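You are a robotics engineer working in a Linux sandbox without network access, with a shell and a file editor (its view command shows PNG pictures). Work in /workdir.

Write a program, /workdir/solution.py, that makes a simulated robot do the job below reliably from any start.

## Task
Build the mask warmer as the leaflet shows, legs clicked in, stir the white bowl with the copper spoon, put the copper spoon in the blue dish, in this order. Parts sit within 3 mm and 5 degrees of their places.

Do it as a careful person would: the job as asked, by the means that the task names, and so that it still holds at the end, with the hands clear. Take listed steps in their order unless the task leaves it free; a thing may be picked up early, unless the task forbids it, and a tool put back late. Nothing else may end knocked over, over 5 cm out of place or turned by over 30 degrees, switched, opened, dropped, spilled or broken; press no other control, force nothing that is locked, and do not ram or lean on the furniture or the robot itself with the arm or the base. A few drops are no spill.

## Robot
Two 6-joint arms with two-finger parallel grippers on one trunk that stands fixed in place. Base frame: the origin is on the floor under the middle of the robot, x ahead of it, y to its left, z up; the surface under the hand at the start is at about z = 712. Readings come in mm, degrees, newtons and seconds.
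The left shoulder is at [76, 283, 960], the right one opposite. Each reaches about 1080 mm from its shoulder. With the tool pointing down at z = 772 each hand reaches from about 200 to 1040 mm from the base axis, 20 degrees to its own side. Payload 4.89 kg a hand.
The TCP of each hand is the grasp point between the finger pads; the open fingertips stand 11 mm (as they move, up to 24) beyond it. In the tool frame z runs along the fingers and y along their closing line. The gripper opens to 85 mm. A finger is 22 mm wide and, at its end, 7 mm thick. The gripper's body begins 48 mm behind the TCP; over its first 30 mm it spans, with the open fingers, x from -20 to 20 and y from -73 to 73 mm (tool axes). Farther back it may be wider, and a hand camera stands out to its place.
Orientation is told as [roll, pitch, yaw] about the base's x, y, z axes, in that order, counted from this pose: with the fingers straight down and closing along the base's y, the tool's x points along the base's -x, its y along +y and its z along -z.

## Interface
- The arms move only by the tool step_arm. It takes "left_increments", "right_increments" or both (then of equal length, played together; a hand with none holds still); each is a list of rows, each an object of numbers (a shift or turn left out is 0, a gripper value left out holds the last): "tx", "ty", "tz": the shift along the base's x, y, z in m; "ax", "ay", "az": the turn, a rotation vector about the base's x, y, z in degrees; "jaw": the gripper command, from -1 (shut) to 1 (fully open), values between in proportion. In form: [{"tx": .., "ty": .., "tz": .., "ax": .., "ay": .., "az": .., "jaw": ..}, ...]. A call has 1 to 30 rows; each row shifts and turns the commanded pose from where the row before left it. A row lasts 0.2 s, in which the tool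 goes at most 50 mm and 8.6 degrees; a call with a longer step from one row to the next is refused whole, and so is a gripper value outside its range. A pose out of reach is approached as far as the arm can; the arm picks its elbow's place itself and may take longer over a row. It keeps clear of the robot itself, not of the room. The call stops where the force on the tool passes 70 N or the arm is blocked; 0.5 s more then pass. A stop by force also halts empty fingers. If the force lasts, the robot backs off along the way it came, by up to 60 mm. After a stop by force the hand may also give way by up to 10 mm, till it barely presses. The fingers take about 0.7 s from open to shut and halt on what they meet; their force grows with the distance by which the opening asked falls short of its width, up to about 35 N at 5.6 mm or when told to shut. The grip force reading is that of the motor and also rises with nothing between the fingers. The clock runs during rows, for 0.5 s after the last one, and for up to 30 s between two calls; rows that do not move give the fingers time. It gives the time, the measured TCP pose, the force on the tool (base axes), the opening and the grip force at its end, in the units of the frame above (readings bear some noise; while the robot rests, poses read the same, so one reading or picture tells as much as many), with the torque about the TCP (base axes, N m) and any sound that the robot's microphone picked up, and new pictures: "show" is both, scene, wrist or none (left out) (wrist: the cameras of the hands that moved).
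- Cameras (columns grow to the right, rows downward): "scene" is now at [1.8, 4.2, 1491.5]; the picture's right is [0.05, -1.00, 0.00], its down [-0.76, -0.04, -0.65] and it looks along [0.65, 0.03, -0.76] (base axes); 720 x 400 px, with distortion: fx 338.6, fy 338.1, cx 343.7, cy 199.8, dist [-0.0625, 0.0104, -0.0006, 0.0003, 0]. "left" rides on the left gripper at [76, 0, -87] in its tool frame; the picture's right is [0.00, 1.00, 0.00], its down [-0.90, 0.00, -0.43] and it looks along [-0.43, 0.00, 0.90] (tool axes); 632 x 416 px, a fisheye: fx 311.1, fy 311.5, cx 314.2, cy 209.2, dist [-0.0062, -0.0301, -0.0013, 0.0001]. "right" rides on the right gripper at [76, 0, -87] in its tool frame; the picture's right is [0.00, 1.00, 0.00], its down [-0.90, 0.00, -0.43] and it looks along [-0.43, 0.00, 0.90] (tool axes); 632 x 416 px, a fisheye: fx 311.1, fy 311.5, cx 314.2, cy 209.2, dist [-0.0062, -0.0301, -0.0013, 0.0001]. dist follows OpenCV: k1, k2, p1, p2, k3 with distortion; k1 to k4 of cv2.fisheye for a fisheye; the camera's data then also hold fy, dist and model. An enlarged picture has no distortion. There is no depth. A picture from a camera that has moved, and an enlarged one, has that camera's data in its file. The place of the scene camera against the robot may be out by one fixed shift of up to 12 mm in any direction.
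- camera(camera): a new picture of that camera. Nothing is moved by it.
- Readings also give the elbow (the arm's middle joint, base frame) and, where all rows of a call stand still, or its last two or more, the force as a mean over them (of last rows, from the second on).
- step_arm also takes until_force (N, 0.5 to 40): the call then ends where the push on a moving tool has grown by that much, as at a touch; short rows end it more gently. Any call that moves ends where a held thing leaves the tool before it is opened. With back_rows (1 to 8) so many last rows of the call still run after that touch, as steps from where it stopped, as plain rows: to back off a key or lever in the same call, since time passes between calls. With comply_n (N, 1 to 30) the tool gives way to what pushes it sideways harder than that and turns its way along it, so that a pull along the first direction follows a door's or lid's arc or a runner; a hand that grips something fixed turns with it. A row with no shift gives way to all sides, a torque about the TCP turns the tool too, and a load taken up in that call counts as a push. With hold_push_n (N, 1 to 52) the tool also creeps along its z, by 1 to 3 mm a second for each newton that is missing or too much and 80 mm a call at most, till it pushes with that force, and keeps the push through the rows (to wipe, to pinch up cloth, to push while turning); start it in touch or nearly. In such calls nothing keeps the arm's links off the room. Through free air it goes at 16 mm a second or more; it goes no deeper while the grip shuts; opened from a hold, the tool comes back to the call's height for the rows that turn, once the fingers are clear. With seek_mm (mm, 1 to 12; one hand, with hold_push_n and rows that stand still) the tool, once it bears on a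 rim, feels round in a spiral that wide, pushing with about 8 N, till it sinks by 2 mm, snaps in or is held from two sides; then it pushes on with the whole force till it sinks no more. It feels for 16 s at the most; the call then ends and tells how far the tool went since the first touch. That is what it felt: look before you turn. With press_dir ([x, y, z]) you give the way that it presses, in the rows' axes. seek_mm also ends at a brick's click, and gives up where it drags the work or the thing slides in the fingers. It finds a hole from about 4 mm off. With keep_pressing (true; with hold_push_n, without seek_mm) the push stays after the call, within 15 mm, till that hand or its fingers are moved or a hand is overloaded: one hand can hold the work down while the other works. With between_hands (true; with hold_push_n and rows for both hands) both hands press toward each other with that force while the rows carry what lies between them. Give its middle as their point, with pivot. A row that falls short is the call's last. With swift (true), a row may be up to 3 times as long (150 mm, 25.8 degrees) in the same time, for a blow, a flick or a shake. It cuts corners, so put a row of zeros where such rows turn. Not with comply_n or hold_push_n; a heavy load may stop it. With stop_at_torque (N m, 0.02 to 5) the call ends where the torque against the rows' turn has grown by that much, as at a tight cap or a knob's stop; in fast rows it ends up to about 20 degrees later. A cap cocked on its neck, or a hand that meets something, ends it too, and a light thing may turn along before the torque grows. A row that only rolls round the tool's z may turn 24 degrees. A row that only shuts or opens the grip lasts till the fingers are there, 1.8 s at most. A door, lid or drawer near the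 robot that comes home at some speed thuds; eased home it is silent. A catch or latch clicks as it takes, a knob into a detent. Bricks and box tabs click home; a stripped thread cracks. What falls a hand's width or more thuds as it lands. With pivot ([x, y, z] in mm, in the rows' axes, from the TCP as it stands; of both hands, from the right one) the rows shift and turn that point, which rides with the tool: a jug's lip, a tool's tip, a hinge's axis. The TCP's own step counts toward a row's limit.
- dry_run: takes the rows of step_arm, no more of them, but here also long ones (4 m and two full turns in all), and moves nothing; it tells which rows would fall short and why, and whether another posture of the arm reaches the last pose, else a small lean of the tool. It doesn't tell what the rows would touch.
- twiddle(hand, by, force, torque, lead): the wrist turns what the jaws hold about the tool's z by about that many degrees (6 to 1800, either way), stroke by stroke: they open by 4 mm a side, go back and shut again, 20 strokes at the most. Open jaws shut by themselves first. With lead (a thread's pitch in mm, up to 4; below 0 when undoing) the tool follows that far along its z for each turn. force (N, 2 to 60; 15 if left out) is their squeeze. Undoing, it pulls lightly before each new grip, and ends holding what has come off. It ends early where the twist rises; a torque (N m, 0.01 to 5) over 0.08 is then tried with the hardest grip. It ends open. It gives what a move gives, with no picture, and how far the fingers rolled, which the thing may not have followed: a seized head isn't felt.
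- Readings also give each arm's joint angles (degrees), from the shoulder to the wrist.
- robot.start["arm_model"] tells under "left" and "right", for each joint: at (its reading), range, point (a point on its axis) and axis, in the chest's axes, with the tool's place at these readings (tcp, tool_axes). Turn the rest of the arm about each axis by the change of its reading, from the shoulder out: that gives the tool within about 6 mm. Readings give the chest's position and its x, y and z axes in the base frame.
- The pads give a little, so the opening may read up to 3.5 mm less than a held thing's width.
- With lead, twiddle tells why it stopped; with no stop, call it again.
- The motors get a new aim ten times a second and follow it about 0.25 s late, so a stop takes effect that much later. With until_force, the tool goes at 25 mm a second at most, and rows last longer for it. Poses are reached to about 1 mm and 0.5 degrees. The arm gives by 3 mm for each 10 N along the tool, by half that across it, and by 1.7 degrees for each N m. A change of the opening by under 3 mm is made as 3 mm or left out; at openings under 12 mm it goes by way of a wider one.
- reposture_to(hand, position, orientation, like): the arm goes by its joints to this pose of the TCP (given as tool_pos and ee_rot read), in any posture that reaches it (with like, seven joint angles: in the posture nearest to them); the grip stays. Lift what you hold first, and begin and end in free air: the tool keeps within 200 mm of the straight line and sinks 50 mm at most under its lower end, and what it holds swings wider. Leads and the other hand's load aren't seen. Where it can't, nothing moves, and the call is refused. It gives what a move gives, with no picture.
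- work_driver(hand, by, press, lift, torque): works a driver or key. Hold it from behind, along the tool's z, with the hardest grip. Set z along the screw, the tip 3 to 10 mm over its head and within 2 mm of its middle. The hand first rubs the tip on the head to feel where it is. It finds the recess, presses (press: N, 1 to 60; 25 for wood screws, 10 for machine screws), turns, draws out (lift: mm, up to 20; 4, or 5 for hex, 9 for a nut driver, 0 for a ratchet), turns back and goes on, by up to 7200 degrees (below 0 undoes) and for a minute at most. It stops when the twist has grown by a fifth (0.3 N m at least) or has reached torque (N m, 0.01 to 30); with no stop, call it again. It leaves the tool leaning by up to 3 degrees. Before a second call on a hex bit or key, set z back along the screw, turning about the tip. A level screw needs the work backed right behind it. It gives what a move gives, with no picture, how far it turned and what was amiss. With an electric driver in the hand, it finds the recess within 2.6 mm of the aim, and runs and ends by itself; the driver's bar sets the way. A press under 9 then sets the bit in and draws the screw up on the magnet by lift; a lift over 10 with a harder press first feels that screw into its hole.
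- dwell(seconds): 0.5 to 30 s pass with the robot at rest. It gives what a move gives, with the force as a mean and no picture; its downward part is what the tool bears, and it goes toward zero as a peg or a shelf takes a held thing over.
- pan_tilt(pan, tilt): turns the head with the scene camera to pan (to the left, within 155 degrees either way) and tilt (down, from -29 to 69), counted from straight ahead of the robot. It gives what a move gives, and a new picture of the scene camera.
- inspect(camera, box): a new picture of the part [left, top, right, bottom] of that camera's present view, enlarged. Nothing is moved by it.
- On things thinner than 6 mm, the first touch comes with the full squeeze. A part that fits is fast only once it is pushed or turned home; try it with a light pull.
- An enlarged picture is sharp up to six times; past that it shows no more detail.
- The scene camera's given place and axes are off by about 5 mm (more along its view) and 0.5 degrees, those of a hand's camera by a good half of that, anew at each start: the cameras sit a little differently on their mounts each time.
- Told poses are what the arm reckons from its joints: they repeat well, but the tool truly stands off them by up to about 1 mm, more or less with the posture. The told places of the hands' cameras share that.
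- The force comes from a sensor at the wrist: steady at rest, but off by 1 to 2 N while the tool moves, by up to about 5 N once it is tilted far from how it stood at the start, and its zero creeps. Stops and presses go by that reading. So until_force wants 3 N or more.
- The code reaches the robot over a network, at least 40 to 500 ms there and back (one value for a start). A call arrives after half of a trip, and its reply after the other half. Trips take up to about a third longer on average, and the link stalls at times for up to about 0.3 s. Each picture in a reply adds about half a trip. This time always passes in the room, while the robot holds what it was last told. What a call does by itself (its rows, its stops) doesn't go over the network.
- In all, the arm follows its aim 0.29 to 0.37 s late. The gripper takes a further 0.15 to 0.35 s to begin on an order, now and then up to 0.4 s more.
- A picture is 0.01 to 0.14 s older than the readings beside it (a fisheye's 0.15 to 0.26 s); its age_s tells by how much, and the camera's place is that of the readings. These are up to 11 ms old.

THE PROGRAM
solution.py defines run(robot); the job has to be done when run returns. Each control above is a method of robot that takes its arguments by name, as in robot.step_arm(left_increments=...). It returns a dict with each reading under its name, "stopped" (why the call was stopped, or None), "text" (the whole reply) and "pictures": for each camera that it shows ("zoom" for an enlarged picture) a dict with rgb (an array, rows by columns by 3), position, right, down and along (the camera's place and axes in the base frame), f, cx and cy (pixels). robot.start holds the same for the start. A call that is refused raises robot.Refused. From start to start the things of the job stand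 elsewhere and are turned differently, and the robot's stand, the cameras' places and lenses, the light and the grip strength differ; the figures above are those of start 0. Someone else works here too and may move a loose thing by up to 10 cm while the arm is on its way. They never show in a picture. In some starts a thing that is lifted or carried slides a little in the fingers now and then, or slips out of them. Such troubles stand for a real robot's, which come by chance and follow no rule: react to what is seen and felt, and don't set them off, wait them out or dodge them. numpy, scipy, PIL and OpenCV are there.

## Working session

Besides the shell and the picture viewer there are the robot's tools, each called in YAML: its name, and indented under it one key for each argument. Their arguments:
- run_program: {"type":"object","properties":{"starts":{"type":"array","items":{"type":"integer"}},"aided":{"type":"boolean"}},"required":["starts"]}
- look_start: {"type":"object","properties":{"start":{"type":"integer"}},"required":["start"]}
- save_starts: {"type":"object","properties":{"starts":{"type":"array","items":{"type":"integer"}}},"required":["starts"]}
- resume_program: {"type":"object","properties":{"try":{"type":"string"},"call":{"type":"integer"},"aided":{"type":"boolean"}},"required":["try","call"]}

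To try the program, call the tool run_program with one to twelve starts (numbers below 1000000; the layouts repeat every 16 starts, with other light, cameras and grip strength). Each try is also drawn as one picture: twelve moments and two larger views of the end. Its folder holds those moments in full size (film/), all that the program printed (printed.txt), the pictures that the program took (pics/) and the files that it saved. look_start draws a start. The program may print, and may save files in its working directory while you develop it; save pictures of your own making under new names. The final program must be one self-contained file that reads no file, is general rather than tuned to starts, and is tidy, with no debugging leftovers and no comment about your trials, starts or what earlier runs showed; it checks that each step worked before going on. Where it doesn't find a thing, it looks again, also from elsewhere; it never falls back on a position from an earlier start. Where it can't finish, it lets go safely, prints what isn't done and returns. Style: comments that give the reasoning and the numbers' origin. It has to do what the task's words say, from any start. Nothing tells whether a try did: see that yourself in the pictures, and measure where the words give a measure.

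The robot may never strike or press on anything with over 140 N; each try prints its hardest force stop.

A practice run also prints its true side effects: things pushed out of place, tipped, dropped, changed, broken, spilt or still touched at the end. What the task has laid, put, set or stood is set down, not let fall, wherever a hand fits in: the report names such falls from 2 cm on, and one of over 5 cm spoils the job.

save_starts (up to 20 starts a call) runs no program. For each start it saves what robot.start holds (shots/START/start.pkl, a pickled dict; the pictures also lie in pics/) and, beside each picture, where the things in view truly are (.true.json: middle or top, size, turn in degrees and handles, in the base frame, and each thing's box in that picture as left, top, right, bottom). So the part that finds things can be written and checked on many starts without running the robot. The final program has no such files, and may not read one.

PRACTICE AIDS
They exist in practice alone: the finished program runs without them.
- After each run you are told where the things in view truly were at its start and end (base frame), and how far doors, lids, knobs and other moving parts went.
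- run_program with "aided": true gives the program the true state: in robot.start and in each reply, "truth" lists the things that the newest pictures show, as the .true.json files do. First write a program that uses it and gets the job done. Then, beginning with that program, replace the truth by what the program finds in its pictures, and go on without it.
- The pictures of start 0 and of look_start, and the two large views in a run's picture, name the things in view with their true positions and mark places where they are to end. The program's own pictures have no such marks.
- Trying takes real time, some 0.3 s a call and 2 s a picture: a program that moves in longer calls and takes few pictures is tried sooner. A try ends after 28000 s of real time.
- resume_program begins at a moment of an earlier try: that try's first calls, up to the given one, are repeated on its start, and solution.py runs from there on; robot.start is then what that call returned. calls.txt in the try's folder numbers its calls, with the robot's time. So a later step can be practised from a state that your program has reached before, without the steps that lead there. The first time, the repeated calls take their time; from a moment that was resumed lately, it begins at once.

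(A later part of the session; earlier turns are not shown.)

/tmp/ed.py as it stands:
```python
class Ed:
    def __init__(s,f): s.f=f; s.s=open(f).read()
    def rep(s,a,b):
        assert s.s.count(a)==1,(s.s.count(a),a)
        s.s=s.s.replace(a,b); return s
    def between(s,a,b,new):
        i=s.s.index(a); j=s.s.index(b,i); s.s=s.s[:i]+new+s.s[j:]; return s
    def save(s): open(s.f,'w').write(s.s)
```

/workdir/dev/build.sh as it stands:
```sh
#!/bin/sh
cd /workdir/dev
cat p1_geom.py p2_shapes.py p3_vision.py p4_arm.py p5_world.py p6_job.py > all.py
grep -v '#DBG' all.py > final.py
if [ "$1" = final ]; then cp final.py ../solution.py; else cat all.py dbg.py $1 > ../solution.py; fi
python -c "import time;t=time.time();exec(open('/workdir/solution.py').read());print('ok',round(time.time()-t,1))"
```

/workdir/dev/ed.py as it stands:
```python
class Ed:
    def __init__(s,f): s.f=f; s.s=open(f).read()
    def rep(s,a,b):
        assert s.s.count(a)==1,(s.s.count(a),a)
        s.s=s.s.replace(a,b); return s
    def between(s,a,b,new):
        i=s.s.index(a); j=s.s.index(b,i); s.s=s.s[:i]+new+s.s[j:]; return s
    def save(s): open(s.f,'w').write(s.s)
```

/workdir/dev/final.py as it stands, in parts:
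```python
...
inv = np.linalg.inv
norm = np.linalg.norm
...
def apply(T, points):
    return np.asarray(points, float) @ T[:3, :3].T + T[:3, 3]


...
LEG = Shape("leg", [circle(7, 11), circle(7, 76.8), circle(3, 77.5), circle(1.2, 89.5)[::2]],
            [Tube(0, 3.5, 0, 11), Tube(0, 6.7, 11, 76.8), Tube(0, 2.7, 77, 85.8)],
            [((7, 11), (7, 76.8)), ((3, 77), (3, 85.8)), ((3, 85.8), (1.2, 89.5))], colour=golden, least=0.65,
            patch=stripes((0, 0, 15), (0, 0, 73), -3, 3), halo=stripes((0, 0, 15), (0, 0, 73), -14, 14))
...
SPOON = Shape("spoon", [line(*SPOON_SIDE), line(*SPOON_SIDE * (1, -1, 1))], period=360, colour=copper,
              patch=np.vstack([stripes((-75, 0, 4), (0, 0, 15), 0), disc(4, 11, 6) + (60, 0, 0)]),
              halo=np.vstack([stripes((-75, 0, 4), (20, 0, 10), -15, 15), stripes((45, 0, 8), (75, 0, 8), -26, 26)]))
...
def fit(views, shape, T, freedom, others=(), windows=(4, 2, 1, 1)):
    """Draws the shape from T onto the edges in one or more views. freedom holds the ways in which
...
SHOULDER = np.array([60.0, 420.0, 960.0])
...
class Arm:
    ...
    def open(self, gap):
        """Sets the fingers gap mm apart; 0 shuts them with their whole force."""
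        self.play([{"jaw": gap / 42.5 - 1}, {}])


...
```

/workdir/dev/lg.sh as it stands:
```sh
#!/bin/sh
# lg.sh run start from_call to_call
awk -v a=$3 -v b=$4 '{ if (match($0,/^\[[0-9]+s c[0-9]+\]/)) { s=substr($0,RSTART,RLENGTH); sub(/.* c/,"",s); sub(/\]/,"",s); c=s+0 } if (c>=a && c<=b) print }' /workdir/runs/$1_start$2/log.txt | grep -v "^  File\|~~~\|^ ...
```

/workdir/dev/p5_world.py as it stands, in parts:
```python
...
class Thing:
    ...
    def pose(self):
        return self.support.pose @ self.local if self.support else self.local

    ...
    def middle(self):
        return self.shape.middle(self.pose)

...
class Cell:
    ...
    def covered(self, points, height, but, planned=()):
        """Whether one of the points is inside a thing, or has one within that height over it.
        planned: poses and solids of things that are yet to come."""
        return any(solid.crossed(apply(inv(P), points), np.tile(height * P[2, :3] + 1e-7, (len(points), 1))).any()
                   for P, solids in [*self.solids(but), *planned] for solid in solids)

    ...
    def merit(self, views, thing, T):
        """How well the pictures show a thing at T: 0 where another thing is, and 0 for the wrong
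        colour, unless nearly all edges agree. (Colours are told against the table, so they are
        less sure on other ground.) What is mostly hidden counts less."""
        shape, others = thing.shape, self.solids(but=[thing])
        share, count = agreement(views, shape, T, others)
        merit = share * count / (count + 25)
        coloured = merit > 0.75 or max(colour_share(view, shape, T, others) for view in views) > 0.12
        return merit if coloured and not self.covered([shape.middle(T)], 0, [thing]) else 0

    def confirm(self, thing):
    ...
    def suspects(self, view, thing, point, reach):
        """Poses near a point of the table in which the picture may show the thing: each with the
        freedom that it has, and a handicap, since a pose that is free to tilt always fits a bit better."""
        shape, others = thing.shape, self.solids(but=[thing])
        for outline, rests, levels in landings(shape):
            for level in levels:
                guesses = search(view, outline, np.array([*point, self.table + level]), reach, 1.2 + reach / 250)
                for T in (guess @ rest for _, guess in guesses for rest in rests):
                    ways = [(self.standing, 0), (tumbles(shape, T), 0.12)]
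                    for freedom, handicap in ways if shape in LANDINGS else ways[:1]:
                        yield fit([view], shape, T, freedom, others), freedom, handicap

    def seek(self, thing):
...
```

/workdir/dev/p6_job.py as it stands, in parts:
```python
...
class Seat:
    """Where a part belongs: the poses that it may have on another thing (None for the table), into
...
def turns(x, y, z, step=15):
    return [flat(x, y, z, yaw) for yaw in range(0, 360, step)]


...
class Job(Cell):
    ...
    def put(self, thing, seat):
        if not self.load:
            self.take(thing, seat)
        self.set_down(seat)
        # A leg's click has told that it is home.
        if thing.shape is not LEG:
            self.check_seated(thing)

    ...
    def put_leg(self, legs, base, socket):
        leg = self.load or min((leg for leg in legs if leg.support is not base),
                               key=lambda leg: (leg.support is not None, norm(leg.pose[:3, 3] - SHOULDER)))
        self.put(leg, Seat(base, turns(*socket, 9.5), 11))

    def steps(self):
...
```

View /workdir/runs/049_start45/film.png

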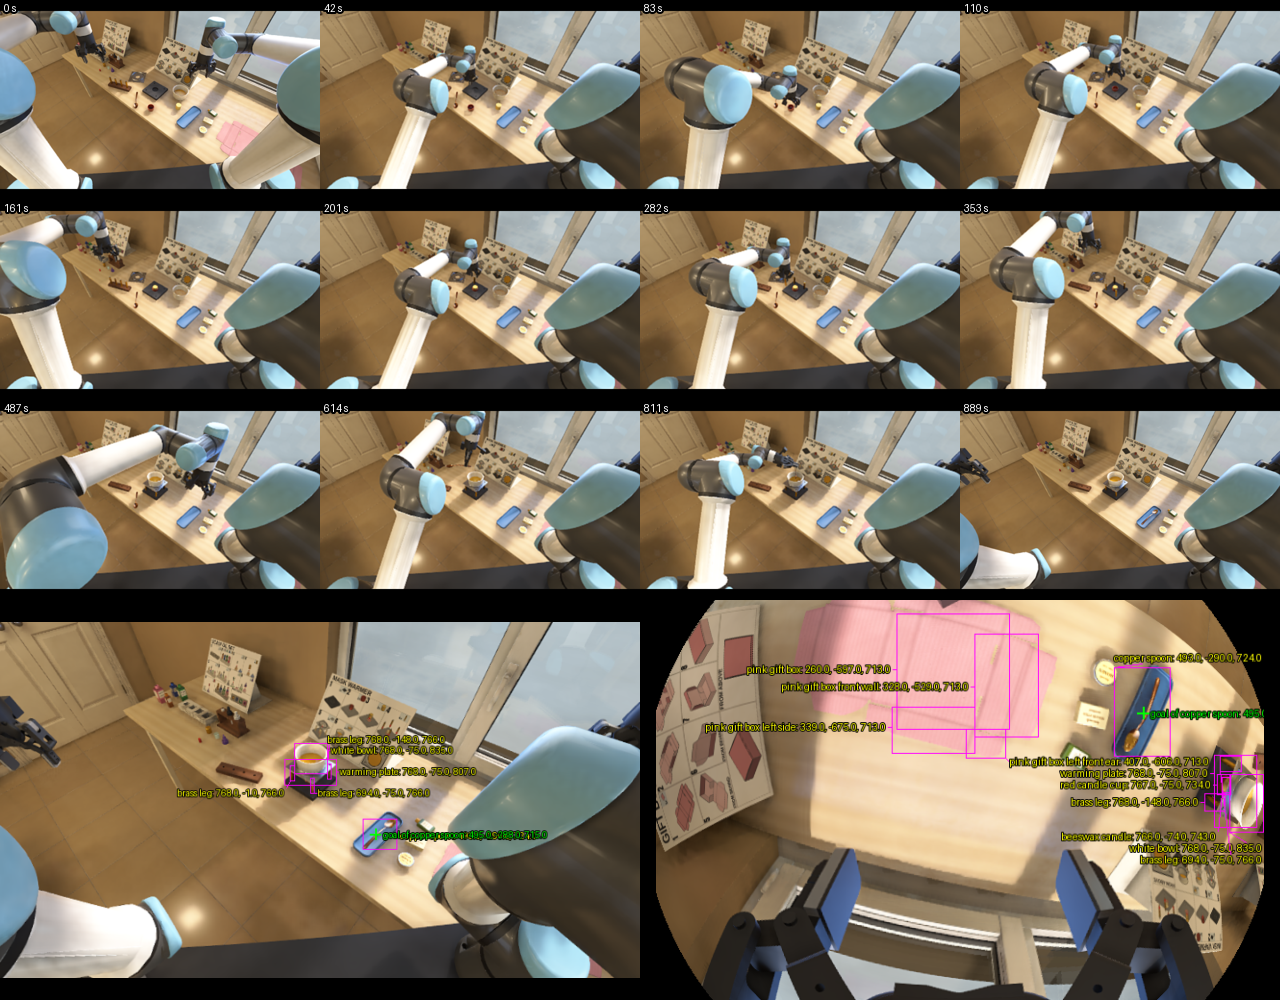

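```bash
cd /workdir/dev; grep -h "calibrate (\|feel_table" ../runs/048_start60/log.txt; grep -h -n "check_load leg" ../runs/048_start60/log.txt | sed 's/  */ /g' | cut -c1-120; grep -h "calibrate (\|feel_table" ../runs/048_start58/log.txt; grep -h -n "check_load leg" ../runs/048_start58/log.txt | sed 's/  */ /g' | cut -c1-120; cat mkstage.py | head -5 >/dev/null
```

```text
[52s c14] feel_table 711.9
[71s c20] calibrate (array([-0.4, -2.8, -1.6,  0.2, -0.1,  0.1]), '(768.4,67.3,711.9 y45.1 t0.0)')
48:[198s c82] #24 check_load leg ok (844.4,267.5,750.5 y62.7 t0.1) d=[0.1 0.4 0.3] r=[0.1 0. 0. ] ag=1.00/69 col=1.00
52:[203s c85] #26 check_load leg ok (842.3,66.7,776.8 y45.2 t0.5) d=[-0.1 0. -0.6] r=[ 0.1 0.1 -0. ] ag=0.99/70 col=0.89
66:[249s c107] #31 check_load leg ok (867.3,310.7,750.9 y62.4 t0.3) d=[0.3 0.1 0.3] r=[ 0.3 -0.1 -0. ] ag=0.99/70 col=1.
70:[255s c110] #33 check_load leg ok (768.2,-6.2,777.6 y45.0 t0.2) d=[0.2 0.2 0.2] r=[ 0.1 0. -0. ] ag=0.96/68 col=1.00
84:[302s c133] #38 check_load leg ok (890.1,355.6,750.3 y62.6 t0.2) d=[0.2 0.4 0.3] r=[ 0.2 -0. -0. ] ag=0.99/67 col=1.0
88:[307s c136] #40 check_load leg ok (768.5,140.9,777.6 y45.4 t0.1) d=[ 0.3 -0.4 0.2] r=[-0.1 0.1 -0. ] ag=0.99/69 col=1
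102:[351s c157] #45 check_load leg ok (913.6,400.6,751.2 y62.6 t0.3) d=[-0.1 0. 0.3] r=[-0.4 0.1 0. ] ag=0.94/67 col=1.0
106:[359s c160] #47 check_load leg ok (694.9,65.8,777.1 y44.9 t0.4) d=[-0. 0. -0.2] r=[ 0. -0. 0.] ag=0.96/67 col=1.00
[53s c15] feel_table 712.4
[74s c21] calibrate (array([-0.3,  2.5, -2.5, -0.2, -0. , -0.1]), '(697.6,-145.5,712.4 y45.2 t0.0)')
48:[202s c84] #24 check_load leg ok (718.8,97.4,750.8 y59.0 t0.1) d=[ 0.1 -0. -0.1] r=[-0.1 0.1 -0. ] ag=0.96/77 col=0.0
52:[207s c87] #26 check_load leg ok (771.2,-145.6,777.9 y45.3 t0.0) d=[ 0.2 0. -0.5] r=[ 0.1 -0.1 0. ] ag=0.91/78 col=0.
66:[254s c109] #31 check_load leg ok (744.5,140.1,751.4 y58.9 t0.2) d=[ 0.2 -0.4 0. ] r=[-0.2 -0. -0. ] ag=0.97/79 col=0
70:[260s c112] #33 check_load leg ok (697.5,-219.2,778.2 y45.5 t0.6) d=[-0.3 0.5 0.8] r=[-0.1 -0.4 0. ] ag=0.91/79 col=0
84:[309s c135] #38 check_load leg ok (770.7,183.5,752.0 y59.0 t0.7) d=[0.9 0.6 0.6] r=[ 0.5 -0.5 -0. ] ag=0.96/72 col=0.
88:[315s c138] #40 check_load leg ok (696.6,-72.1,777.3 y30.3 t0.1) d=[-0.3 -0. -0.2] r=[ 0. 0.2 -0. ] ag=0.93/71 col=0.
102:[360s c160] #45 check_load leg ok (796.0,226.5,751.4 y59.0 t0.1) d=[0.2 0.2 0.3] r=[-0.2 -0.1 -0. ] ag=0.90/70 col=0
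106:[368s c163] #47 check_load leg ok (624.6,-146.2,778.1 y30.7 t0.3) d=[ 0.3 -0.4 0.3] r=[-0.3 -0.2 -0. ] ag=0.93/70 co
```

```bash
cd /workdir/dev; python mkstage.py 048_start60 45 711.9 "[-0.4,-2.8,-1.6,0.2,-0.1,0.1]" 7 "leg=legs[-1]; job.hold=HOLDS[LEG]; job.origin=(raised(leg.pose,-30),block); leg.put(leg.pose,job.arm); leg.doubtful=True; job.travel(nudged(job.arm.pose,np.array([-150,-130,20,6,6,0]))); job.arm.open(24); job.arm.play([{}]*5); job.arm.open(0); job.recover()" && sed -i 's/steps=job.steps()\[7:\]/steps=job.steps()[7:8]/' stage.py && ./build.sh stage.py
```

```text
ok 0.3
```

resume_program:
  try: "048_start60"
  call: 157

```text
start 60: the program ran to its end; ended at 1204 s after 278 calls; force stops 0; side effects: warm leg0 on the floor; picture: runs/050_start60/film.png
truly, at the start (base frame, mm): red candle cup middle [538.0, 78.0, 727.0], turned 156.0 degrees; beeswax candle middle [586.0, -28.0, 732.0], turned -114.0 degrees; warming plate middle [965.0, 187.0, 721.0], turned -45.0 degrees; white bowl middle [685.0, -110.0, 744.0], turned 173.0 degrees; brass leg middle [912.0, 399.0, 765.0], turned -27.0 degrees; brass leg middle [889.0, 355.0, 765.0], turned -27.0 degrees; brass leg middle [866.0, 310.0, 765.0], turned -27.0 degrees; brass leg middle [843.0, 266.0, 765.0], turned -27.0 degrees; copper spoon middle [668.0, 204.0, 720.0], turned -110.0 degrees; blue dish top [486.0, -115.0, 715.0], turned -47.0 degrees; blue dish middle [486.0, -115.0, 719.0], turned -47.0 degrees; wrapped shea bar middle [446.0, -262.0, 722.0], turned -127.0 degrees; honey tin middle [383.0, -206.0, 722.0], turned -135.0 degrees; flat oil bottle middle [512.0, -318.0, 721.0], turned -55.0 degrees
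truly, at the end (base frame, mm): red candle cup middle [767.0, 67.0, 734.0], turned 156.0 degrees; beeswax candle middle [767.0, 66.0, 743.0], turned -98.0 degrees; warming plate middle [965.0, 187.0, 721.0], turned -45.0 degrees; white bowl middle [685.0, -110.0, 744.0], turned 173.0 degrees; brass leg middle [809.0, 392.0, 7.0], turned 73.0 degrees; brass leg middle [768.0, 140.0, 766.0], turned -45.0 degrees; brass leg middle [768.0, -7.0, 766.0], turned -45.0 degrees; brass leg middle [841.0, 67.0, 766.0], turned -44.0 degrees; copper spoon middle [666.0, 204.0, 720.0], turned -109.0 degrees; blue dish top [486.0, -115.0, 715.0], turned -47.0 degrees; pink gift box left back ear middle [271.0, -601.0, 713.0], turned to 0.0 degrees (shut 90.0, open 0.0); pink gift box left side middle [338.0, -534.0, 713.0], turned to 0.0 degrees (shut 90.0, open 0.0)
truly, parts that move: pink gift box left back ear turns from 90 (shut) to 0 (open) degrees: 0 at the start, 0 to 0 on the way, 0 at the end; pink gift box left side turns from 90 (shut) to 0 (open) degrees: 0 at the start, 0 to 0 on the way, 0 at the end; pink gift box inner wall turns from 90 (shut) to 0 (open) degrees: 0 at the start, 0 to 0 on the way, 0 at the end; pink gift box wall top turns from 90 (shut) to 0 (open) degrees: -0 at the start, -0 to -0 on the way, -0 at the end
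cpu 169 ['[458s c37] the fingers did not shut on the leg', '[593s c81] the leg was not found', '[701s c117] the leg was not found', '[825s c155] the leg was not found', '[945s c193] the leg was not found', '[1048s c229] the leg was not found', '[1192s c276] the leg was not found'] | Not done: click in leg 4.
```

```bash
cd /workdir/dev; ./lg.sh 050 60 0 60 170 | head -50; python - <<'EOF'
exec(open('h.py').read())
fs=sorted(glob.glob('/workdir/runs/050_start60/ov0[01]*.jpg'))
print([f[-12:] for f in fs])
EOF
```

```text
[360s c5] [762.5, 270.5, 837.0] w 23.5 g 0.0 F [0.6, 0.0, 0.1] ['heard: thud']
[361s c6] [762.5, 270.5, 837.0] w 0.0 g 27.3 F [0.5, -0.1, 0.5] []
[362s c7] [762.5, 270.5, 837.0] w 0.0 g 27.0 F [0.6, -0.2, 0.4] []
[371s c11] #1 spot base ok (768.8,67.0,711.9 y45.0 t0.0) d=[-0.2 0.2 0. ] r=[0. 0. 0.7] ag=0.98/246 col=1.00
 ranked leg 1 [(0.0, '(765.1,178.9,718.9 y92.1 t90.0)'), (0.0, '(765.3,193.3,718.9 y93.5 t90.0)'), (0.0, '(762.5,206.4,718.9 y88.5 t90.0)')]
 ranked leg 1 [(0.49, '(662.5,211.3,738.9 y69.1 t90.0)'), (0.43, '(678.8,208.9,718.9 y78.3 t90.0)'), (0.43, '(676.6,208.8,728.9 y78.1 t90.0)')]
[386s c18] #2 borne_out leg ok (662.2,210.1,738.9 y69.6 t90.0) d=[-0.3 -1.2 0. ] r=[ 0. -0. 0.5] ag=0.79/132 col=0.00
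[386s c18] #3 borne_out leg ok (673.6,200.0,718.9 y74.9 t90.0) d=[-5.3 -8.9 0. ] r=[ 0. 0. -3.3] ag=0.73/132 col=0.00
[386s c18] #4 borne_out leg ok (673.4,204.3,728.9 y75.4 t90.0) d=[-3.3 -4.5 0. ] r=[ 0. 0. -2.7] ag=0.67/132 col=0.00
[386s c18] #5 borne_out leg ok (662.1,207.3,734.5 y-110.3 t94.9) d=[-0.2 -3. -5.2] r=[-1.1 0.3 0. ] ag=0.85/132 col=0.00
[386s c18] #6 borne_out leg ok (675.2,206.4,721.8 y-103.1 t97.0) d=[-2.9 -2.8 -1.8] r=[-0.2 -0.2 -2.4] ag=0.69/132 col=0.00
[386s c18] #7 borne_out leg ok (663.8,206.5,724.0 y-130.9 t93.0) d=[-12.2 -3.3 -8.5] r=[ 6.4 -0.8 -7.3] ag=0.87/132 col=0.00
 ranked leg 1 [(0.0, '(662.2,210.1,738.9 y69.6 t90.0)'), (0.0, '(673.6,200.0,718.9 y74.9 t90.0)'), (0.0, '(673.4,204.3,728.9 y75.4 t90.0)')]
 ranked leg 1 [(0.67, '(659.2,200.1,718.9 y63.1 t90.0)'), (0.6, '(657.6,127.6,720.9 y-0.0 t0.0)'), (0.56, '(652.3,132.9,719.9 y0.0 t4.2)')]
[410s c23] #8 borne_out leg ok (661.3,203.0,718.9 y67.9 t90.0) d=[2. 2.9 0. ] r=[-0. 0. 4.7] ag=0.80/118 col=0.18
[410s c23] #9 borne_out leg ok (661.7,199.8,713.7 y81.3 t88.1) d=[ 3. -0.4 -4.9] r=[ 1.4 -0. 2.6] ag=0.76/121 col=0.21
[410s c23] #10 borne_out leg ok (672.8,198.0,728.9 y78.3 t90.0) d=[-3.3 -4.3 0. ] r=[0. 0. 4.] ag=0.75/120 col=0.21
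[410s c23] #11 borne_out leg ok (673.2,201.5,729.9 y-104.0 t98.8) d=[-3.3 -0.8 -0.8] r=[-3.7 0.6 -0.4] ag=0.80/115 col=0.29
 ranked leg 1 [(0.66, '(661.3,203.0,718.9 y67.9 t90.0)'), (0.62, '(672.8,198.0,728.9 y78.3 t90.0)'), (0.54, '(673.2,201.5,729.9 y-104.0 t98.8)')]
[424s c27] #12 borne_out leg ok (662.5,202.5,718.9 y66.6 t90.0) d=[3.3 2.5 0. ] r=[-0. 0. 3.5] ag=0.74/231 col=0.13
[424s c27] #13 borne_out leg ok (661.9,199.8,718.1 y74.2 t88.3) d=[ 3.1 -0.4 -0.5] r=[ 1. -0.2 4.8] ag=0.77/225 col=0.11
[424s c27] #14 borne_out leg NO (673.5,202.3,728.9 y72.5 t90.0) d=[-2.6 -0. 0. ] r=[ 0. 0. -1.7] ag=0.40/224 col=0.08
[424s c27] #15 borne_out leg ok (672.9,203.2,732.6 y-99.3 t102.6) d=[-3.6 0.9 1.9] r=[-7.8 0.3 -2.1] ag=0.78/229 col=0.13
 ranked leg 2 [(0.67, '(662.5,202.5,718.9 y66.6 t90.0)'), (0.58, '(672.9,203.2,732.6 y-99.3 t102.6)'), (0.57, '(661.9,199.8,718.1 y74.2 t88.3)')]
 ends -0.04 0.08
[424s c27] seek ('leg', '(697.5,283.3,718.9 y66.6 t90.0)')
[424s c27] pick ('leg', '(697.5,283.3,718.9 y66.6 t90.0)', ([-21., 537., -94.]), [[-0.71, 0.0, -0.71], [16.18, 0.0, 25.03]], 'camx', np.float64(-0.7))
[446s c31] #16 confirm leg ok (695.1,279.1,718.9 y68.2 t90.0) d=[-2.4 -4.2 0. ] r=[-0. -0. 1.6] ag=0.73/115 col=0.05
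[452s c33] creep (False, ([-0.1, 0.5, -0.3]), [0.9, -1.9, 0.3], '')
[454s c34] creep (True, ([-0.1, -0.5, 3.9]), [0.5, -1.2, 0.2], '')
[454s c35] #17 confirm leg ok (694.7,279.0,718.9 y66.7 t90.0) d=[-0.3 -0.1 0. ] r=[-0. 0. 0.1] ag=0.73/107 col=0.13
[456s c36] [672.5, 222.6, 737.2] w 10.0 g 34.1 F [0.6, -1.6, 0.9] []
[458s c37] TROUBLE the fingers did not shut on the leg
Trouble (click in leg 4): the fingers did not shut on the leg
[472s c42] #18 spot base ok (768.9,67.3,711.9 y45.1 t0.0) d=[0.1 0.2 0. ] r=[0. 0. 0.7] ag=0.98/244 col=1.00
 ranked leg 1 [(0.58, '(644.3,173.5,738.9 y69.3 t90.0)'), (0.58, '(654.8,200.4,738.9 y69.8 t90.0)'), (0.55, '(673.1,199.6,718.9 y77.3 t90.0)')]
[484s c47] #19 borne_out leg ok (644.9,172.4,738.9 y68.2 t90.0) d=[ 0.7 -1.1 0. ] r=[-0. 0. -1.1] ag=0.73/132 col=0.00
[484s c47] #20 borne_out leg ok (656.2,199.9,738.9 y68.7 t90.0) d=[ 1.4 -0.4 0. ] r=[-0. 0. -1.1] ag=0.82/132 col=0.00
[484s c47] #21 borne_out leg ok (671.1,200.3,718.9 y73.9 t90.0) d=[-2. 0.7 0. ] r=[ 0. -0. -3.4] ag=0.75/132 col=0.00
[484s c47] #22 borne_out leg ok (656.3,198.4,735.3 y68.0 t88.2) d=[ 2.6 -2.3 -6.5] r=[ 2.7 -1.1 -0.4] ag=0.83/132 col=0.00
[484s c47] #23 borne_out leg ok (659.3,203.0,728.9 y68.4 t90.0) d=[-6.1 3.6 0. ] r=[ 0. -0. -6.8] ag=0.85/132 col=0.05
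[484s c47] #24 borne_out leg ok (672.6,210.4,728.9 y75.5 t90.0) d=[ 1.4 -0.2 0. ] r=[ 0. 0. -0.6] ag=0.70/121 col=0.00
[484s c47] #25 borne_out leg ok (671.8,202.3,720.1 y-109.0 t91.1) d=[-1.9 2.8 2.4] r=[-1.2 0.4 -2.1] ag=0.75/132 col=0.00
[484s c47] #26 borne_out leg NO (669.4,183.5,728.9 y81.2 t90.0) d=[ 2. -0.5 0. ] r=[0. 0. 1.3] ag=0.52/133 col=0.05
 ranked leg 1 [(0.0, '(644.9,172.4,738.9 y68.2 t90.0)'), (0.0, '(656.2,199.9,738.9 y68.7 t90.0)'), (0.0, '(671.1,200.3,718.9 y73.9 t90.0)')]
 ranked leg 1 [(0.48, '(665.4,210.0,718.9 y69.8 t90.0)'), (0.42, '(657.1,210.8,738.9 y70.0 t90.0)'), (0.41, '(661.1,210.3,728.9 y69.7 t90.0)')]
[502s c51] #27 borne_out leg ok (662.7,206.2,718.9 y68.4 t90.0) d=[-2.7 -3.8 0. ] r=[ 0. 0. -1.4] ag=0.81/133 col=0.03
[502s c51] #28 borne_out leg ok (660.0,209.5,738.9 y68.8 t90.0) d=[ 2.9 -1.2 0. ] r=[ 0. 0. -1.2] ag=0.84/133 col=0.00
[502s c51] #29 borne_out leg ok (661.8,209.5,728.9 y68.3 t90.0) d=[ 0.8 -0.7 0. ] r=[ 0. -0. -1.4] ag=0.84/133 col=0.03
[502s c51] #30 borne_out leg ok (662.9,207.5,721.1 y-168.8 t93.4) d=[-3.3 -2.6 3.8] r=[-1. 5.8 -2. ] ag=0.83/131 col=0.00
['60/ov001.jpg', '60/ov002.jpg', '60/ov003.jpg', '60/ov004.jpg', '60/ov005.jpg', '60/ov006.jpg', '60/ov007.jpg', '60/ov008.jpg', '60/ov009.jpg', '60/ov010.jpg', '60/ov011.jpg', '60/ov012.jpg', 'ov012far.jpg', '60/ov013.jpg', 'ov013far.jpg', '60/ov014.jpg', 'ov014far.jpg', '60/ov015.jpg', 'ov015far.jpg', '60/ov016.jpg', '60/ov017.jpg', '60/ov018.jpg', '60/ov019.jpg']
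```

```bash
cd /workdir/runs; for d in 0[234]*_start*; do [ -f $d/log.txt ] && grep -H "TROUBLE" $d/log.txt; done | grep -i "slip\|slid\|left the tool\|not in the fingers" | sed 's/\/log.txt//; s/TROUBLE//; s/; the commanded.*//' | cut -c1-120
```

```text
035_start53:[591s c288]  the spoon has slipped out
035_start56:[102s c53]  stopped in row 7 (left hand): the held thing left the tool
036_start36:[281s c153]  stopped in row 18 (left hand): the held thing left the tool
036_start36:[302s c167]  the leg is not in the fingers as it was taken
036_start36:[321s c176]  stopped in row 15 (left hand): the held thing left the tool
036_start36:[417s c228]  stopped in row 30 (left hand): the held thing left the tool
036_start36:[441s c241]  stopped in row 9 (left hand): the held thing left the tool
036_start39:[575s c263]  the spoon is not in the fingers as it was taken
036_start39:[581s c268]  the spoon is not in the fingers as it was taken
038_start44:[164s c79]  stopped in row 13 (left hand): the held thing left the tool
038_start44:[325s c164]  the leg is not in the fingers as it was taken
038_start46:[72s c32]  stopped in row 10 (left hand): the held thing left the tool
040_start37:[598s c270]  stopped in row 14 (left hand): the held thing left the tool
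040_start44:[130s c56]  stopped in row 5 (left hand): the held thing left the tool
040_start44:[456s c220]  the bowl is not in the fingers as it was taken
040_start45:[216s c106]  the leg has slid down in the fingers
040_start50:[289s c132]  the leg is not in the fingers as it was taken
040_start50:[434s c201]  stopped in row 14 (left hand): the held thing left the tool
046_start45:[517s c243]  the spoon has slipped out or turned over
046_start45:[522s c248]  the spoon has slipped out or turned over
046_start45:[643s c287]  stopped in row 14 (left hand): the held thing left the tool
046_start55:[362s c144]  the leg has slid down in the fingers
046_start55:[526s c213]  stopped in row 4 (left hand): the held thing left the tool
046_start55:[626s c255]  the bowl has slid down in the fingers
047_start45:[315s c142]  the leg is not in the fingers as it was taken
047_start45:[354s c163]  the leg is not in the fingers as it was taken
047_start45:[788s c342]  the spoon has slipped out or turned over
047_start45:[793s c346]  the spoon has slipped out or turned over
```

```bash
cd /workdir/dev; ./lg.sh 036 36 148 156 170; echo ..; ./lg.sh 036 36 171 178 170;  echo ..; ./lg.sh 036 36 222 243 170; echo ..; ./lg.sh 038 44 75 80 170; echo ..;  ./lg.sh 038 46 28 33 170; echo ..; ./lg.sh 040 37 266 272 170; echo ..; ./lg.sh 040 50 196 203 170; echo; ./lg.sh 046 55 209 214 170
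```

```text
[272s c148] lower (False, ([ 0.7, 0.3, -0.5]), [-0.2, -0.4, 0.7], '')
[272s c149] #43 confirm leg ok (885.4,370.4,720.8 y32.0 t0.0) d=[ 0.2 -0.2 0. ] r=[ 0. 0. -0.] ag=1.00/95 col=1.00
[274s c150] [885.9, 370.8, 786.9] w 13.9 g 38.7 F [-0.2, -0.8, 1.0] []
[277s c152] #44 check_load leg ok (885.7,370.9,748.8 y32.0 t1.6) d=[ 0.2 -0. -0.3] r=[-0. 0. -0.] ag=1.00/61 col=1.00
 in hand leg [ 0.6 0.6 -2. ] [0.6 1.6 0. ] w 13.9
[277s c152] plan ('leg', 'pick', ([ 6., 723., -4.]), 'lean', 0, 'place', ([-22., 597., 7.]))
[281s c153] [720.4, 127.0, 896.3] w 0.0 g 28.2 F [0.4, -0.2, 0.0] ['heard: thud', 'stopped in row 18 (left hand): the held thing left the tool; the commanded pose is now 
[281s c153] TROUBLE stopped in row 18 (left hand): the held thing left the tool; the commanded pose is now the measured one
Trouble (click in leg 4): stopped in row 18 (left hand): the held thing left the tool; the commanded pose is now the measured one
[282s c154] [720.3, 126.8, 896.1] w 0.0 g 28.7 F [0.3, -0.5, 0.1] []
..
[311s c171] #49 confirm base NO (732.0,30.0,711.8 y44.0 t0.0) d=[ 0.4 -1.4 0. ] r=[ 0. 0. -0.7] ag=0.12/127 col=0.41
[315s c173] #50 spot base NO (714.6,62.9,711.8 y45.0 t0.0) d=[-1.3 -1.3 0. ] r=[ 0. 0. -0.1] ag=0.26/277 col=0.00
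[315s c173] #51 spot base NO (767.7,43.6,711.8 y15.3 t0.0) d=[1.9 0.8 0. ] r=[ 0. 0. -0.3] ag=0.08/281 col=0.23
[315s c173] #52 spot base NO (741.0,2.5,711.8 y22.9 t0.0) d=[-0.5 1.1 0. ] r=[ 0. 0. -0.4] ag=0.12/302 col=0.40
[315s c173] #53 spot base NO (699.0,21.2,711.8 y31.3 t0.0) d=[ 0.2 -0.2 0. ] r=[0. 0. 0.2] ag=0.11/256 col=0.01
[317s c175] #54 spot base NO (810.6,-88.7,711.8 y45.6 t0.0) d=[-1. -1.1 0. ] r=[0. 0. 0.9] ag=0.37/277 col=0.39
[317s c175] #55 spot base NO (646.7,-98.2,711.8 y79.2 t0.0) d=[0.9 1.1 0. ] r=[0. 0. 0.4] ag=0.19/212 col=0.18
[317s c175] #56 spot base NO (766.1,-60.7,711.8 y64.8 t0.0) d=[-0.6 1.5 0. ] r=[0. 0. 0.9] ag=0.22/285 col=0.46
[317s c175] #57 spot base ok (597.5,-92.4,711.8 y45.7 t0.0) d=[-1.4 -0.9 0. ] r=[ 0. 0. -1.1] ag=0.61/127 col=0.00
[321s c176] [643.4, 229.5, 1029.4] w 0.0 g 31.5 F [-0.1, -0.8, 0.9] ['heard: thud, thud', 'stopped in row 15 (left hand): the held thing left the tool; the commanded pose
[321s c176] TROUBLE stopped in row 15 (left hand): the held thing left the tool; the commanded pose is now the measured one
Trouble (click in leg 4): stopped in row 15 (left hand): the held thing left the tool; the commanded pose is now the measured one
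[322s c177] [643.2, 229.4, 1029.6] w 0.0 g 31.9 F [-0.1, -0.7, 0.5] []
..
[417s c228] [917.0, 194.7, 912.8] w 0.0 g 29.4 F [-0.1, -0.3, 0.1] ['heard: thud', 'stopped in row 30 (left hand): the held thing left the tool; the commanded pose is now
[417s c228] TROUBLE stopped in row 30 (left hand): the held thing left the tool; the commanded pose is now the measured one
Trouble (click in leg 4): stopped in row 30 (left hand): the held thing left the tool; the commanded pose is now the measured one
[418s c229] [917.0, 194.6, 912.8] w 0.0 g 29.7 F [0.0, -0.3, 0.8] []
[426s c233] #90 spot leg ok (946.4,162.5,711.8 y0.0 t0.0) d=[-0.2 0.2 0. ] r=[0. 0. 0.] ag=0.51/96 col=1.00
[426s c233] plan ('leg', 'pick', ([ -7., 770., -7.]), 'lean', 10, 'place', ([-23., 561., 7.]))
[431s c236] #91 confirm leg ok (945.0,163.0,711.8 y0.0 t0.0) d=[-1.4 0.6 0. ] r=[0. 0. 0.] ag=0.83/96 col=1.00
[436s c238] lower (False, ([ 0.2, -0.7, 0.4]), [0.7, -0.6, 0.4], '')
[436s c239] #92 confirm leg ok (943.2,163.8,711.8 y0.0 t0.0) d=[-1.8 0.7 0. ] r=[0. 0. 0.] ag=0.79/94 col=1.00
[438s c240] [942.5, 163.8, 780.2] w 13.6 g 38.8 F [0.8, -1.1, 0.4] []
[441s c241] [942.3, 163.5, 809.9] w 0.0 g 31.5 F [0.5, 0.2, 0.1] ['stopped in row 9 (left hand): the held thing left the tool; the commanded pose is now the measured one'
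[441s c241] TROUBLE stopped in row 9 (left hand): the held thing left the tool; the commanded pose is now the measured one
Trouble (click in leg 4): stopped in row 9 (left hand): the held thing left the tool; the commanded pose is now the measured one
[445s c243] lower (True, ([ 0.4, -0.3, 38.8]), [2.1, -0.9, 0.7], '(943.6,163.4,735.6 y0.2 t0.1)')
Not done: click in leg 4; lay the plate on the legs; set the bowl in the ring; stir the bowl; lay the spoon in the dish; check that the warmer still stands.
..
[154s c75] #22 confirm leg ok (844.6,265.3,721.5 y63.0 t0.0) d=[-0.1 -0.3 0. ] r=[0. 0. 0.] ag=0.99/94 col=1.00
[156s c76] [844.4, 265.3, 787.7] w 13.6 g 21.4 F [0.6, -0.1, -0.4] []
[159s c78] #23 check_load leg ok (846.2,264.7,748.7 y63.0 t1.3) d=[ 0.1 0. -0. ] r=[-0. -0. -0.] ag=1.00/38 col=1.00
 in hand leg [ 1.8 -0.9 -2.8] [ 0.4 -1.2 0. ] w 13.6
[159s c78] plan ('leg', 'pick', ([ -2., 696., 4.]), 'lean', 0, 'place', ([-15., 758., 1.]))
[164s c79] [841.9, 78.7, 896.9] w 0.0 g 18.1 F [0.6, 0.3, -0.1] ['heard: thud', 'stopped in row 13 (left hand): the held thing left the tool; the commanded pose is now th
[164s c79] TROUBLE stopped in row 13 (left hand): the held thing left the tool; the commanded pose is now the measured one
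Trouble (click in leg 1): stopped in row 13 (left hand): the held thing left the tool; the commanded pose is now the measured one
[165s c80] [841.9, 78.7, 897.2] w 0.0 g 17.9 F [0.7, 0.4, -0.5] []
..
[66s c29] lower (False, ([-0. , -0.4, 0.9]), [-0.3, -0.3, 0.8], '')
[66s c30] #7 confirm cup ok (607.1,62.1,712.7 y0.0 t0.0) d=[-0. 0. 0.] r=[0. 0. 0.] ag=0.99/198 col=0.78
[69s c31] [607.2, 61.8, 751.0] w 46.7 g 40.3 F [-0.4, 0.2, 3.3] []
[72s c32] [606.7, 60.6, 780.7] w 36.0 g 0.1 F [0.0, 0.2, 0.1] ['stopped in row 10 (left hand): the held thing left the tool; the commanded pose is now the measured one']
[72s c32] TROUBLE stopped in row 10 (left hand): the held thing left the tool; the commanded pose is now the measured one
Trouble (set the cup in the base): stopped in row 10 (left hand): the held thing left the tool; the commanded pose is now the measured one
[73s c33] [606.7, 60.6, 780.7] w 0.0 g 32.1 F [0.1, 0.0, 0.1] []
..
[593s c269] #80 <genexpr> plate NO (803.7,-169.4,714.0 y43.9 t1.7) d=[-0.1 -0.1 -0.2] r=[-0.2 -0. -0.1] ag=0.42/1014 col=1.00
[598s c270] [648.1, -77.4, 966.6] w 0.0 g 15.9 F [-0.6, -0.2, 0.4] ['stopped in row 14 (left hand): the held thing left the tool; the commanded pose is now the measured o
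[598s c270] TROUBLE stopped in row 14 (left hand): the held thing left the tool; the commanded pose is now the measured one
Trouble (stir the bowl): stopped in row 14 (left hand): the held thing left the tool; the commanded pose is now the measured one
[600s c271] [648.0, -77.7, 966.5] w 0.0 g 16.4 F [-0.5, -0.4, 0.2] []
..
[423s c196] creep (True, ([ 0.1, -0.7, 3.9]), [-0.2, 1.3, 1.5], '')
[423s c197] #55 confirm plate ok (898.2,79.1,711.7 y73.7 t0.0) d=[-0.1 -0.1 0. ] r=[ 0. 0. -0.] ag=0.80/343 col=1.00
[426s c198] [896.0, 134.3, 742.1] w 4.8 g 32.3 F [-0.5, 2.0, 2.7] []
[429s c200] #56 check_load plate ok (898.4,78.6,741.3 y74.2 t0.2) d=[ 0.3 -0.8 0.4] r=[-0.3 0.1 0.5] ag=0.95/315 col=1.00
 in hand plate [ 0.3 -0.8 0.4] [ 0.2 0.1 -0.5] w 4.8 slide 0.8
[429s c200] bring [-28. 656. -2.]
[434s c201] [758.2, 5.9, 859.2] w 0.0 g 24.5 F [-0.6, 1.5, 1.0] ['heard: thud', 'stopped in row 14 (left hand): the held thing left the tool; the commanded pose is now th
[434s c201] TROUBLE stopped in row 14 (left hand): the held thing left the tool; the commanded pose is now the measured one
Trouble (lay the plate on the legs): stopped in row 14 (left hand): the held thing left the tool; the commanded pose is now the measured one
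[435s c202] [758.4, 6.0, 859.0] w 0.0 g 24.4 F [-0.3, 1.6, 0.7] []

[516s c209] #64 confirm plate ok (874.2,86.3,712.1 y31.8 t0.0) d=[0.1 0.3 0. ] r=[ 0. 0. -0.2] ag=0.90/312 col=1.00
[519s c210] [841.7, 40.9, 741.5] w 5.6 g 24.8 F [-0.7, -0.2, 2.5] []
[522s c212] #65 check_load plate ok (874.1,85.4,740.7 y31.6 t1.0) d=[-0. -0.9 -1.2] r=[-0.8 1. -0.2] ag=0.88/296 col=1.00
 in hand plate [-0. -0.9 -1.2] [1.2 0.3 0.2] w 5.6 slide 0.6
[522s c212] bring [-28. 675. 6.]
[526s c213] [841.6, 40.7, 828.2] w 0.0 g 18.7 F [0.1, -0.7, 1.1] ['stopped in row 4 (left hand): the held thing left the tool; the commanded pose is now the measured one'
[526s c213] TROUBLE stopped in row 4 (left hand): the held thing left the tool; the commanded pose is now the measured one
Trouble (lay the plate on the legs): stopped in row 4 (left hand): the held thing left the tool; the commanded pose is now the measured one
[528s c214] [841.6, 40.7, 828.3] w 0.0 g 18.4 F [0.1, -0.4, 1.5] []
```

```bash
cd /workdir/dev; python - <<'EOF'
from ed import Ed
Ed('/workdir/dev/p5_world.py').rep('''        return merit if coloured and not self.covered([shape.middle(T)], 0, [thing]) else 0
''','''        # The spoon is too thin to have solids, and its handle looks much like a leg that lies.
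        handle = shape is LEG and any((abs(apply(inv(t.pose), shape.middle(T))[:2]) < (90, 9)).all()
                                      for t in self.things if t.shape is SPOON)
        return merit if coloured and not handle and not self.covered([shape.middle(T)], 0, [thing]) else 0
''').save()
EOF
python mkstage.py 048_start60 45 711.9 "[-0.4,-2.8,-1.6,0.2,-0.1,0.1]" 7 "leg=legs[-1]; job.hold=HOLDS[LEG]; job.origin=(raised(leg.pose,-30),block); leg.put(leg.pose,job.arm); leg.doubtful=True; job.travel(nudged(job.arm.pose,np.array([-300,-330,-20,8,-8,0]))); job.arm.open(24); job.arm.play([{}]*5); job.arm.open(0); job.recover()" && sed -i 's/steps=job.steps()\[7:\]/steps=job.steps()[7:8]/' stage.py && ./build.sh stage.py
```

```text
ok 0.4
```

resume_program:
  try: "048_start60"
  call: 157

```text
start 60: the program ran to its end; ended at 535 s after 63 calls; force stops 0; side effects: none; picture: runs/051_start60/film.png
truly, at the start (base frame, mm): red candle cup middle [538.0, 78.0, 727.0], turned 156.0 degrees; beeswax candle middle [586.0, -28.0, 732.0], turned -114.0 degrees; warming plate middle [965.0, 187.0, 721.0], turned -45.0 degrees; white bowl middle [685.0, -110.0, 744.0], turned 173.0 degrees; brass leg middle [912.0, 399.0, 765.0], turned -27.0 degrees; brass leg middle [889.0, 355.0, 765.0], turned -27.0 degrees; brass leg middle [866.0, 310.0, 765.0], turned -27.0 degrees; brass leg middle [843.0, 266.0, 765.0], turned -27.0 degrees; copper spoon middle [668.0, 204.0, 720.0], turned -110.0 degrees; blue dish top [486.0, -115.0, 715.0], turned -47.0 degrees; blue dish middle [486.0, -115.0, 719.0], turned -47.0 degrees; wrapped shea bar middle [446.0, -262.0, 722.0], turned -127.0 degrees; honey tin middle [383.0, -206.0, 722.0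], turned -135.0 degrees; flat oil bottle middle [512.0, -318.0, 721.0], turned -55.0 degrees
truly, at the end (base frame, mm): red candle cup middle [766.0, 67.0, 734.0], turned 156.0 degrees; beeswax candle middle [767.0, 66.0, 743.0], turned -98.0 degrees; warming plate middle [965.0, 187.0, 721.0], turned -45.0 degrees; white bowl middle [685.0, -110.0, 744.0], turned 173.0 degrees; brass leg middle [694.0, 67.0, 766.0], turned -120.0 degrees; brass leg middle [768.0, 140.0, 766.0], turned -45.0 degrees; brass leg middle [767.0, -7.0, 766.0], turned -45.0 degrees; brass leg middle [841.0, 67.0, 766.0], turned -44.0 degrees; copper spoon middle [668.0, 204.0, 720.0], turned -110.0 degrees; blue dish top [486.0, -115.0, 715.0], turned -47.0 degrees; pink gift box left back ear middle [271.0, -601.0, 713.0], turned to 0.0 degrees (shut 90.0, open 0.0); pink gift box left side middle [338.0, -534.0, 713.0], turned to 0.0 degrees (shut 90.0, open 0.0)
truly, parts that move: pink gift box left back ear turns from 90 (shut) to 0 (open) degrees: 0 at the start, 0 to 0 on the way, 0 at the end; pink gift box left side turns from 90 (shut) to 0 (open) degrees: 0 at the start, 0 to 0 on the way, 0 at the end
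cpu 40 ['[427s c27] the leg is not between the fingers'] | The job is done.
```

```bash
cd /workdir/dev; ./lg.sh 051 60 0 70 170 | grep -v "borne_out" | head -60
```

```text
[364s c6] [612.5, 70.9, 796.9] w 0.0 g 27.6 F [1.0, -0.3, 0.1] []
[365s c7] [612.5, 70.9, 796.9] w 0.0 g 27.4 F [1.3, -0.7, -0.3] []
[374s c11] #1 spot base ok (768.9,67.2,711.9 y45.1 t0.0) d=[-0.1 0.3 0. ] r=[0. 0. 0.8] ag=0.98/244 col=1.00
 ranked leg 1 [(0.53, '(542.1,48.5,718.9 y24.2 t90.0)'), (0.51, '(540.0,50.4,728.9 y24.1 t90.0)'), (0.51, '(526.8,50.6,728.9 y18.9 t90.0)')]
 ranked leg 1 [(0.72, '(541.4,48.7,718.9 y22.2 t90.0)'), (0.69, '(530.4,44.5,718.9 y21.9 t90.0)'), (0.68, '(540.1,55.5,728.9 y23.2 t90.0)')]
 ranked leg 2 [(0.73, '(539.4,52.5,728.9 y22.4 t90.0)'), (0.73, '(541.6,48.1,718.9 y22.7 t90.0)'), (0.72, '(530.0,43.9,718.9 y21.9 t90.0)')]
 ends -0.08 0.66
[400s c20] seek ('leg', '(620.8,86.0,728.9 y22.4 t90.0)')
[400s c20] pick ('leg', '(620.8,86.0,728.9 y22.4 t90.0)', ([-33., 451., 50.]), [[-0.57, 0.0, -0.82], [14.26, -0.0, 26.3]], 'camx', np.float64(0.8))
[420s c23] #18 confirm leg ok (621.0,85.0,728.9 y23.1 t90.0) d=[ 0.2 -1. 0. ] r=[-0. 0. 0.7] ag=0.68/131 col=0.84
[425s c25] creep (False, ([ 0.1, 0.1, -0.4]), [0.6, -1.1, -0.1], '')
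[427s c26] creep (False, ([-0.1, 0.1, -0.2]), [1.1, -1.0, -0.3], '')
[427s c27] #19 confirm leg NO (619.0,85.8,728.9 y24.0 t90.0) d=[-1.9 0.8 0. ] r=[-0. 0. 1.7] ag=0.48/131 col=0.47
[427s c27] TROUBLE the leg is not between the fingers
Trouble (click in leg 4): the leg is not between the fingers
[439s c31] #20 spot base ok (768.7,67.1,711.9 y45.1 t0.0) d=[-0.3 -0.1 0. ] r=[ 0. 0. -0.8] ag=0.98/245 col=1.00
 ranked leg 1 [(0.57, '(542.0,48.5,718.9 y23.9 t90.0)'), (0.56, '(529.3,47.7,718.9 y19.6 t90.0)'), (0.55, '(539.1,50.2,728.9 y24.8 t90.0)')]
 ranked leg 1 [(0.73, '(541.3,48.5,718.9 y22.4 t90.0)'), (0.72, '(533.5,45.9,718.9 y21.8 t90.0)'), (0.69, '(536.8,56.6,738.9 y20.5 t90.0)')]
 ranked leg 2 [(0.78, '(541.0,48.1,718.9 y22.1 t90.0)'), (0.74, '(533.8,45.3,718.9 y21.9 t90.0)'), (0.65, '(542.4,48.6,718.6 y-50.7 t90.0)')]
 ends -0.14 0.79
[465s c40] seek ('leg', '(622.5,81.2,718.9 y22.1 t90.0)')
[465s c40] pick ('leg', '(622.5,81.2,718.9 y22.1 t90.0)', ([-34., 456., 50.]), [[-0.57, 0.0, -0.82], [14.26, -0.0, 26.3]], 'camx', np.float64(0.8))
[484s c43] #37 confirm leg ok (623.7,82.7,718.9 y22.0 t90.0) d=[1.1 1.6 0. ] r=[-0. -0. -0.1] ag=0.81/131 col=0.95
[489s c45] creep (False, ([-0.7, -1. , 0.4]), [0.9, -0.9, -0.6], '')
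[490s c46] creep (True, ([-0.1, 0.1, 3.5]), [0.7, -1.0, -0.3], '')
[490s c47] #38 confirm leg ok (626.0,83.2,718.9 y21.8 t90.0) d=[2.4 0.4 0. ] r=[-0. 0. -0.3] ag=0.88/132 col=0.89
[493s c48] [569.5, 60.9, 738.2] w 14.0 g 34.3 F [1.0, -1.7, 1.2] []
[496s c50] #39 check_load leg ok (625.4,83.8,748.7 y14.1 t90.4) d=[-0.2 -0.5 0.1] r=[ 0.1 -0.4 -0. ] ag=0.95/86 col=0.42
 in hand leg [-0.2 -0.5 0.1] [ 0.1 -0.4 -0. ] w 14.0 slide 0.7
[496s c50] bring [-35. 705. -58.]
[507s c53] #40 confirm base ok (767.8,67.4,711.9 y44.9 t0.0) d=[-0.8 0.4 0. ] r=[ 0. 0. -0.2] ag=0.96/108 col=0.90
[507s c54] #41 check_load leg ok (695.7,66.4,777.8 y75.0 t0.3) d=[0.4 0.1 1.1] r=[ 0.3 -0.3 -0.2] ag=0.92/87 col=0.74
 in hand leg [0.4 0.1 1.1] [-0.3 0.4 -0. ] w 14.0 slide 1.1
[511s c55] line_up [ 0.2 0.1 16.4]
[514s c56] creep (False, ([-0.2, -0.2, 1.7]), [1.9, -1.1, 2.5], '(694.6,67.6,720.2 y74.9 t0.5)')
[516s c57] [689.3, 48.3, 779.0] w 14.0 g 33.7 F [-0.3, -1.7, 11.4] []
[518s c58] [689.4, 48.0, 771.8] w 14.0 g 34.5 F [-2.4, 1.4, 23.9] ['heard: snap']
The job is done.
```

```bash
cd /workdir/dev; python - <<'EOF'
from ed import Ed
Ed('/workdir/dev/p5_world.py').rep('''        freedom that it has, and a handicap, since a pose that is free to tilt always fits a bit better."""
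''','''        freedom that it has, and a handicap. A pose that is free to tilt always fits a bit better, and
        things come to rest on the table more often than on each other."""
''').rep('''                        yield fit([view], shape, T, freedom, others), freedom, handicap
''','''                        yield fit([view], shape, T, freedom, others), freedom, handicap + 0.04 * bool(level)
''').save()
Ed('/workdir/dev/p6_job.py').rep('''        leg = self.load or min((leg for leg in legs if leg.support is not base),
                               key=lambda leg: (leg.support is not None, norm(leg.pose[:3, 3] - SHOULDER)))
        self.put(leg, Seat(base, turns(*socket, 9.5), 11))
''','''        """Fills a socket: with a leg that has fallen, if there is one, or else with the nearest."""
        if not any(leg.support is base and norm(leg.local[:2, 3] - socket) < 20 for leg in legs):
            leg = self.load or min((leg for leg in legs if leg.support is not base),
                                   key=lambda leg: (leg.support is not None, norm(leg.pose[:3, 3] - SHOULDER)))
            self.put(leg, Seat(base, turns(*socket, 9.5), 11))
''').save()
EOF
./build.sh; cat > sum.sh <<'EOF'
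#!/bin/sh
# sum.sh run : specks and seeks per start
for d in /workdir/runs/$1_start*; do echo ${d##*start} $(grep -h specks $d/log.txt | sed 's/specks//') seeks $(grep -c "since the first touch" $d/log.txt) $(grep -c thud $d/log.txt)thud; done
EOF
chmod +x sum.sh
```

```text
ok 0.4
```

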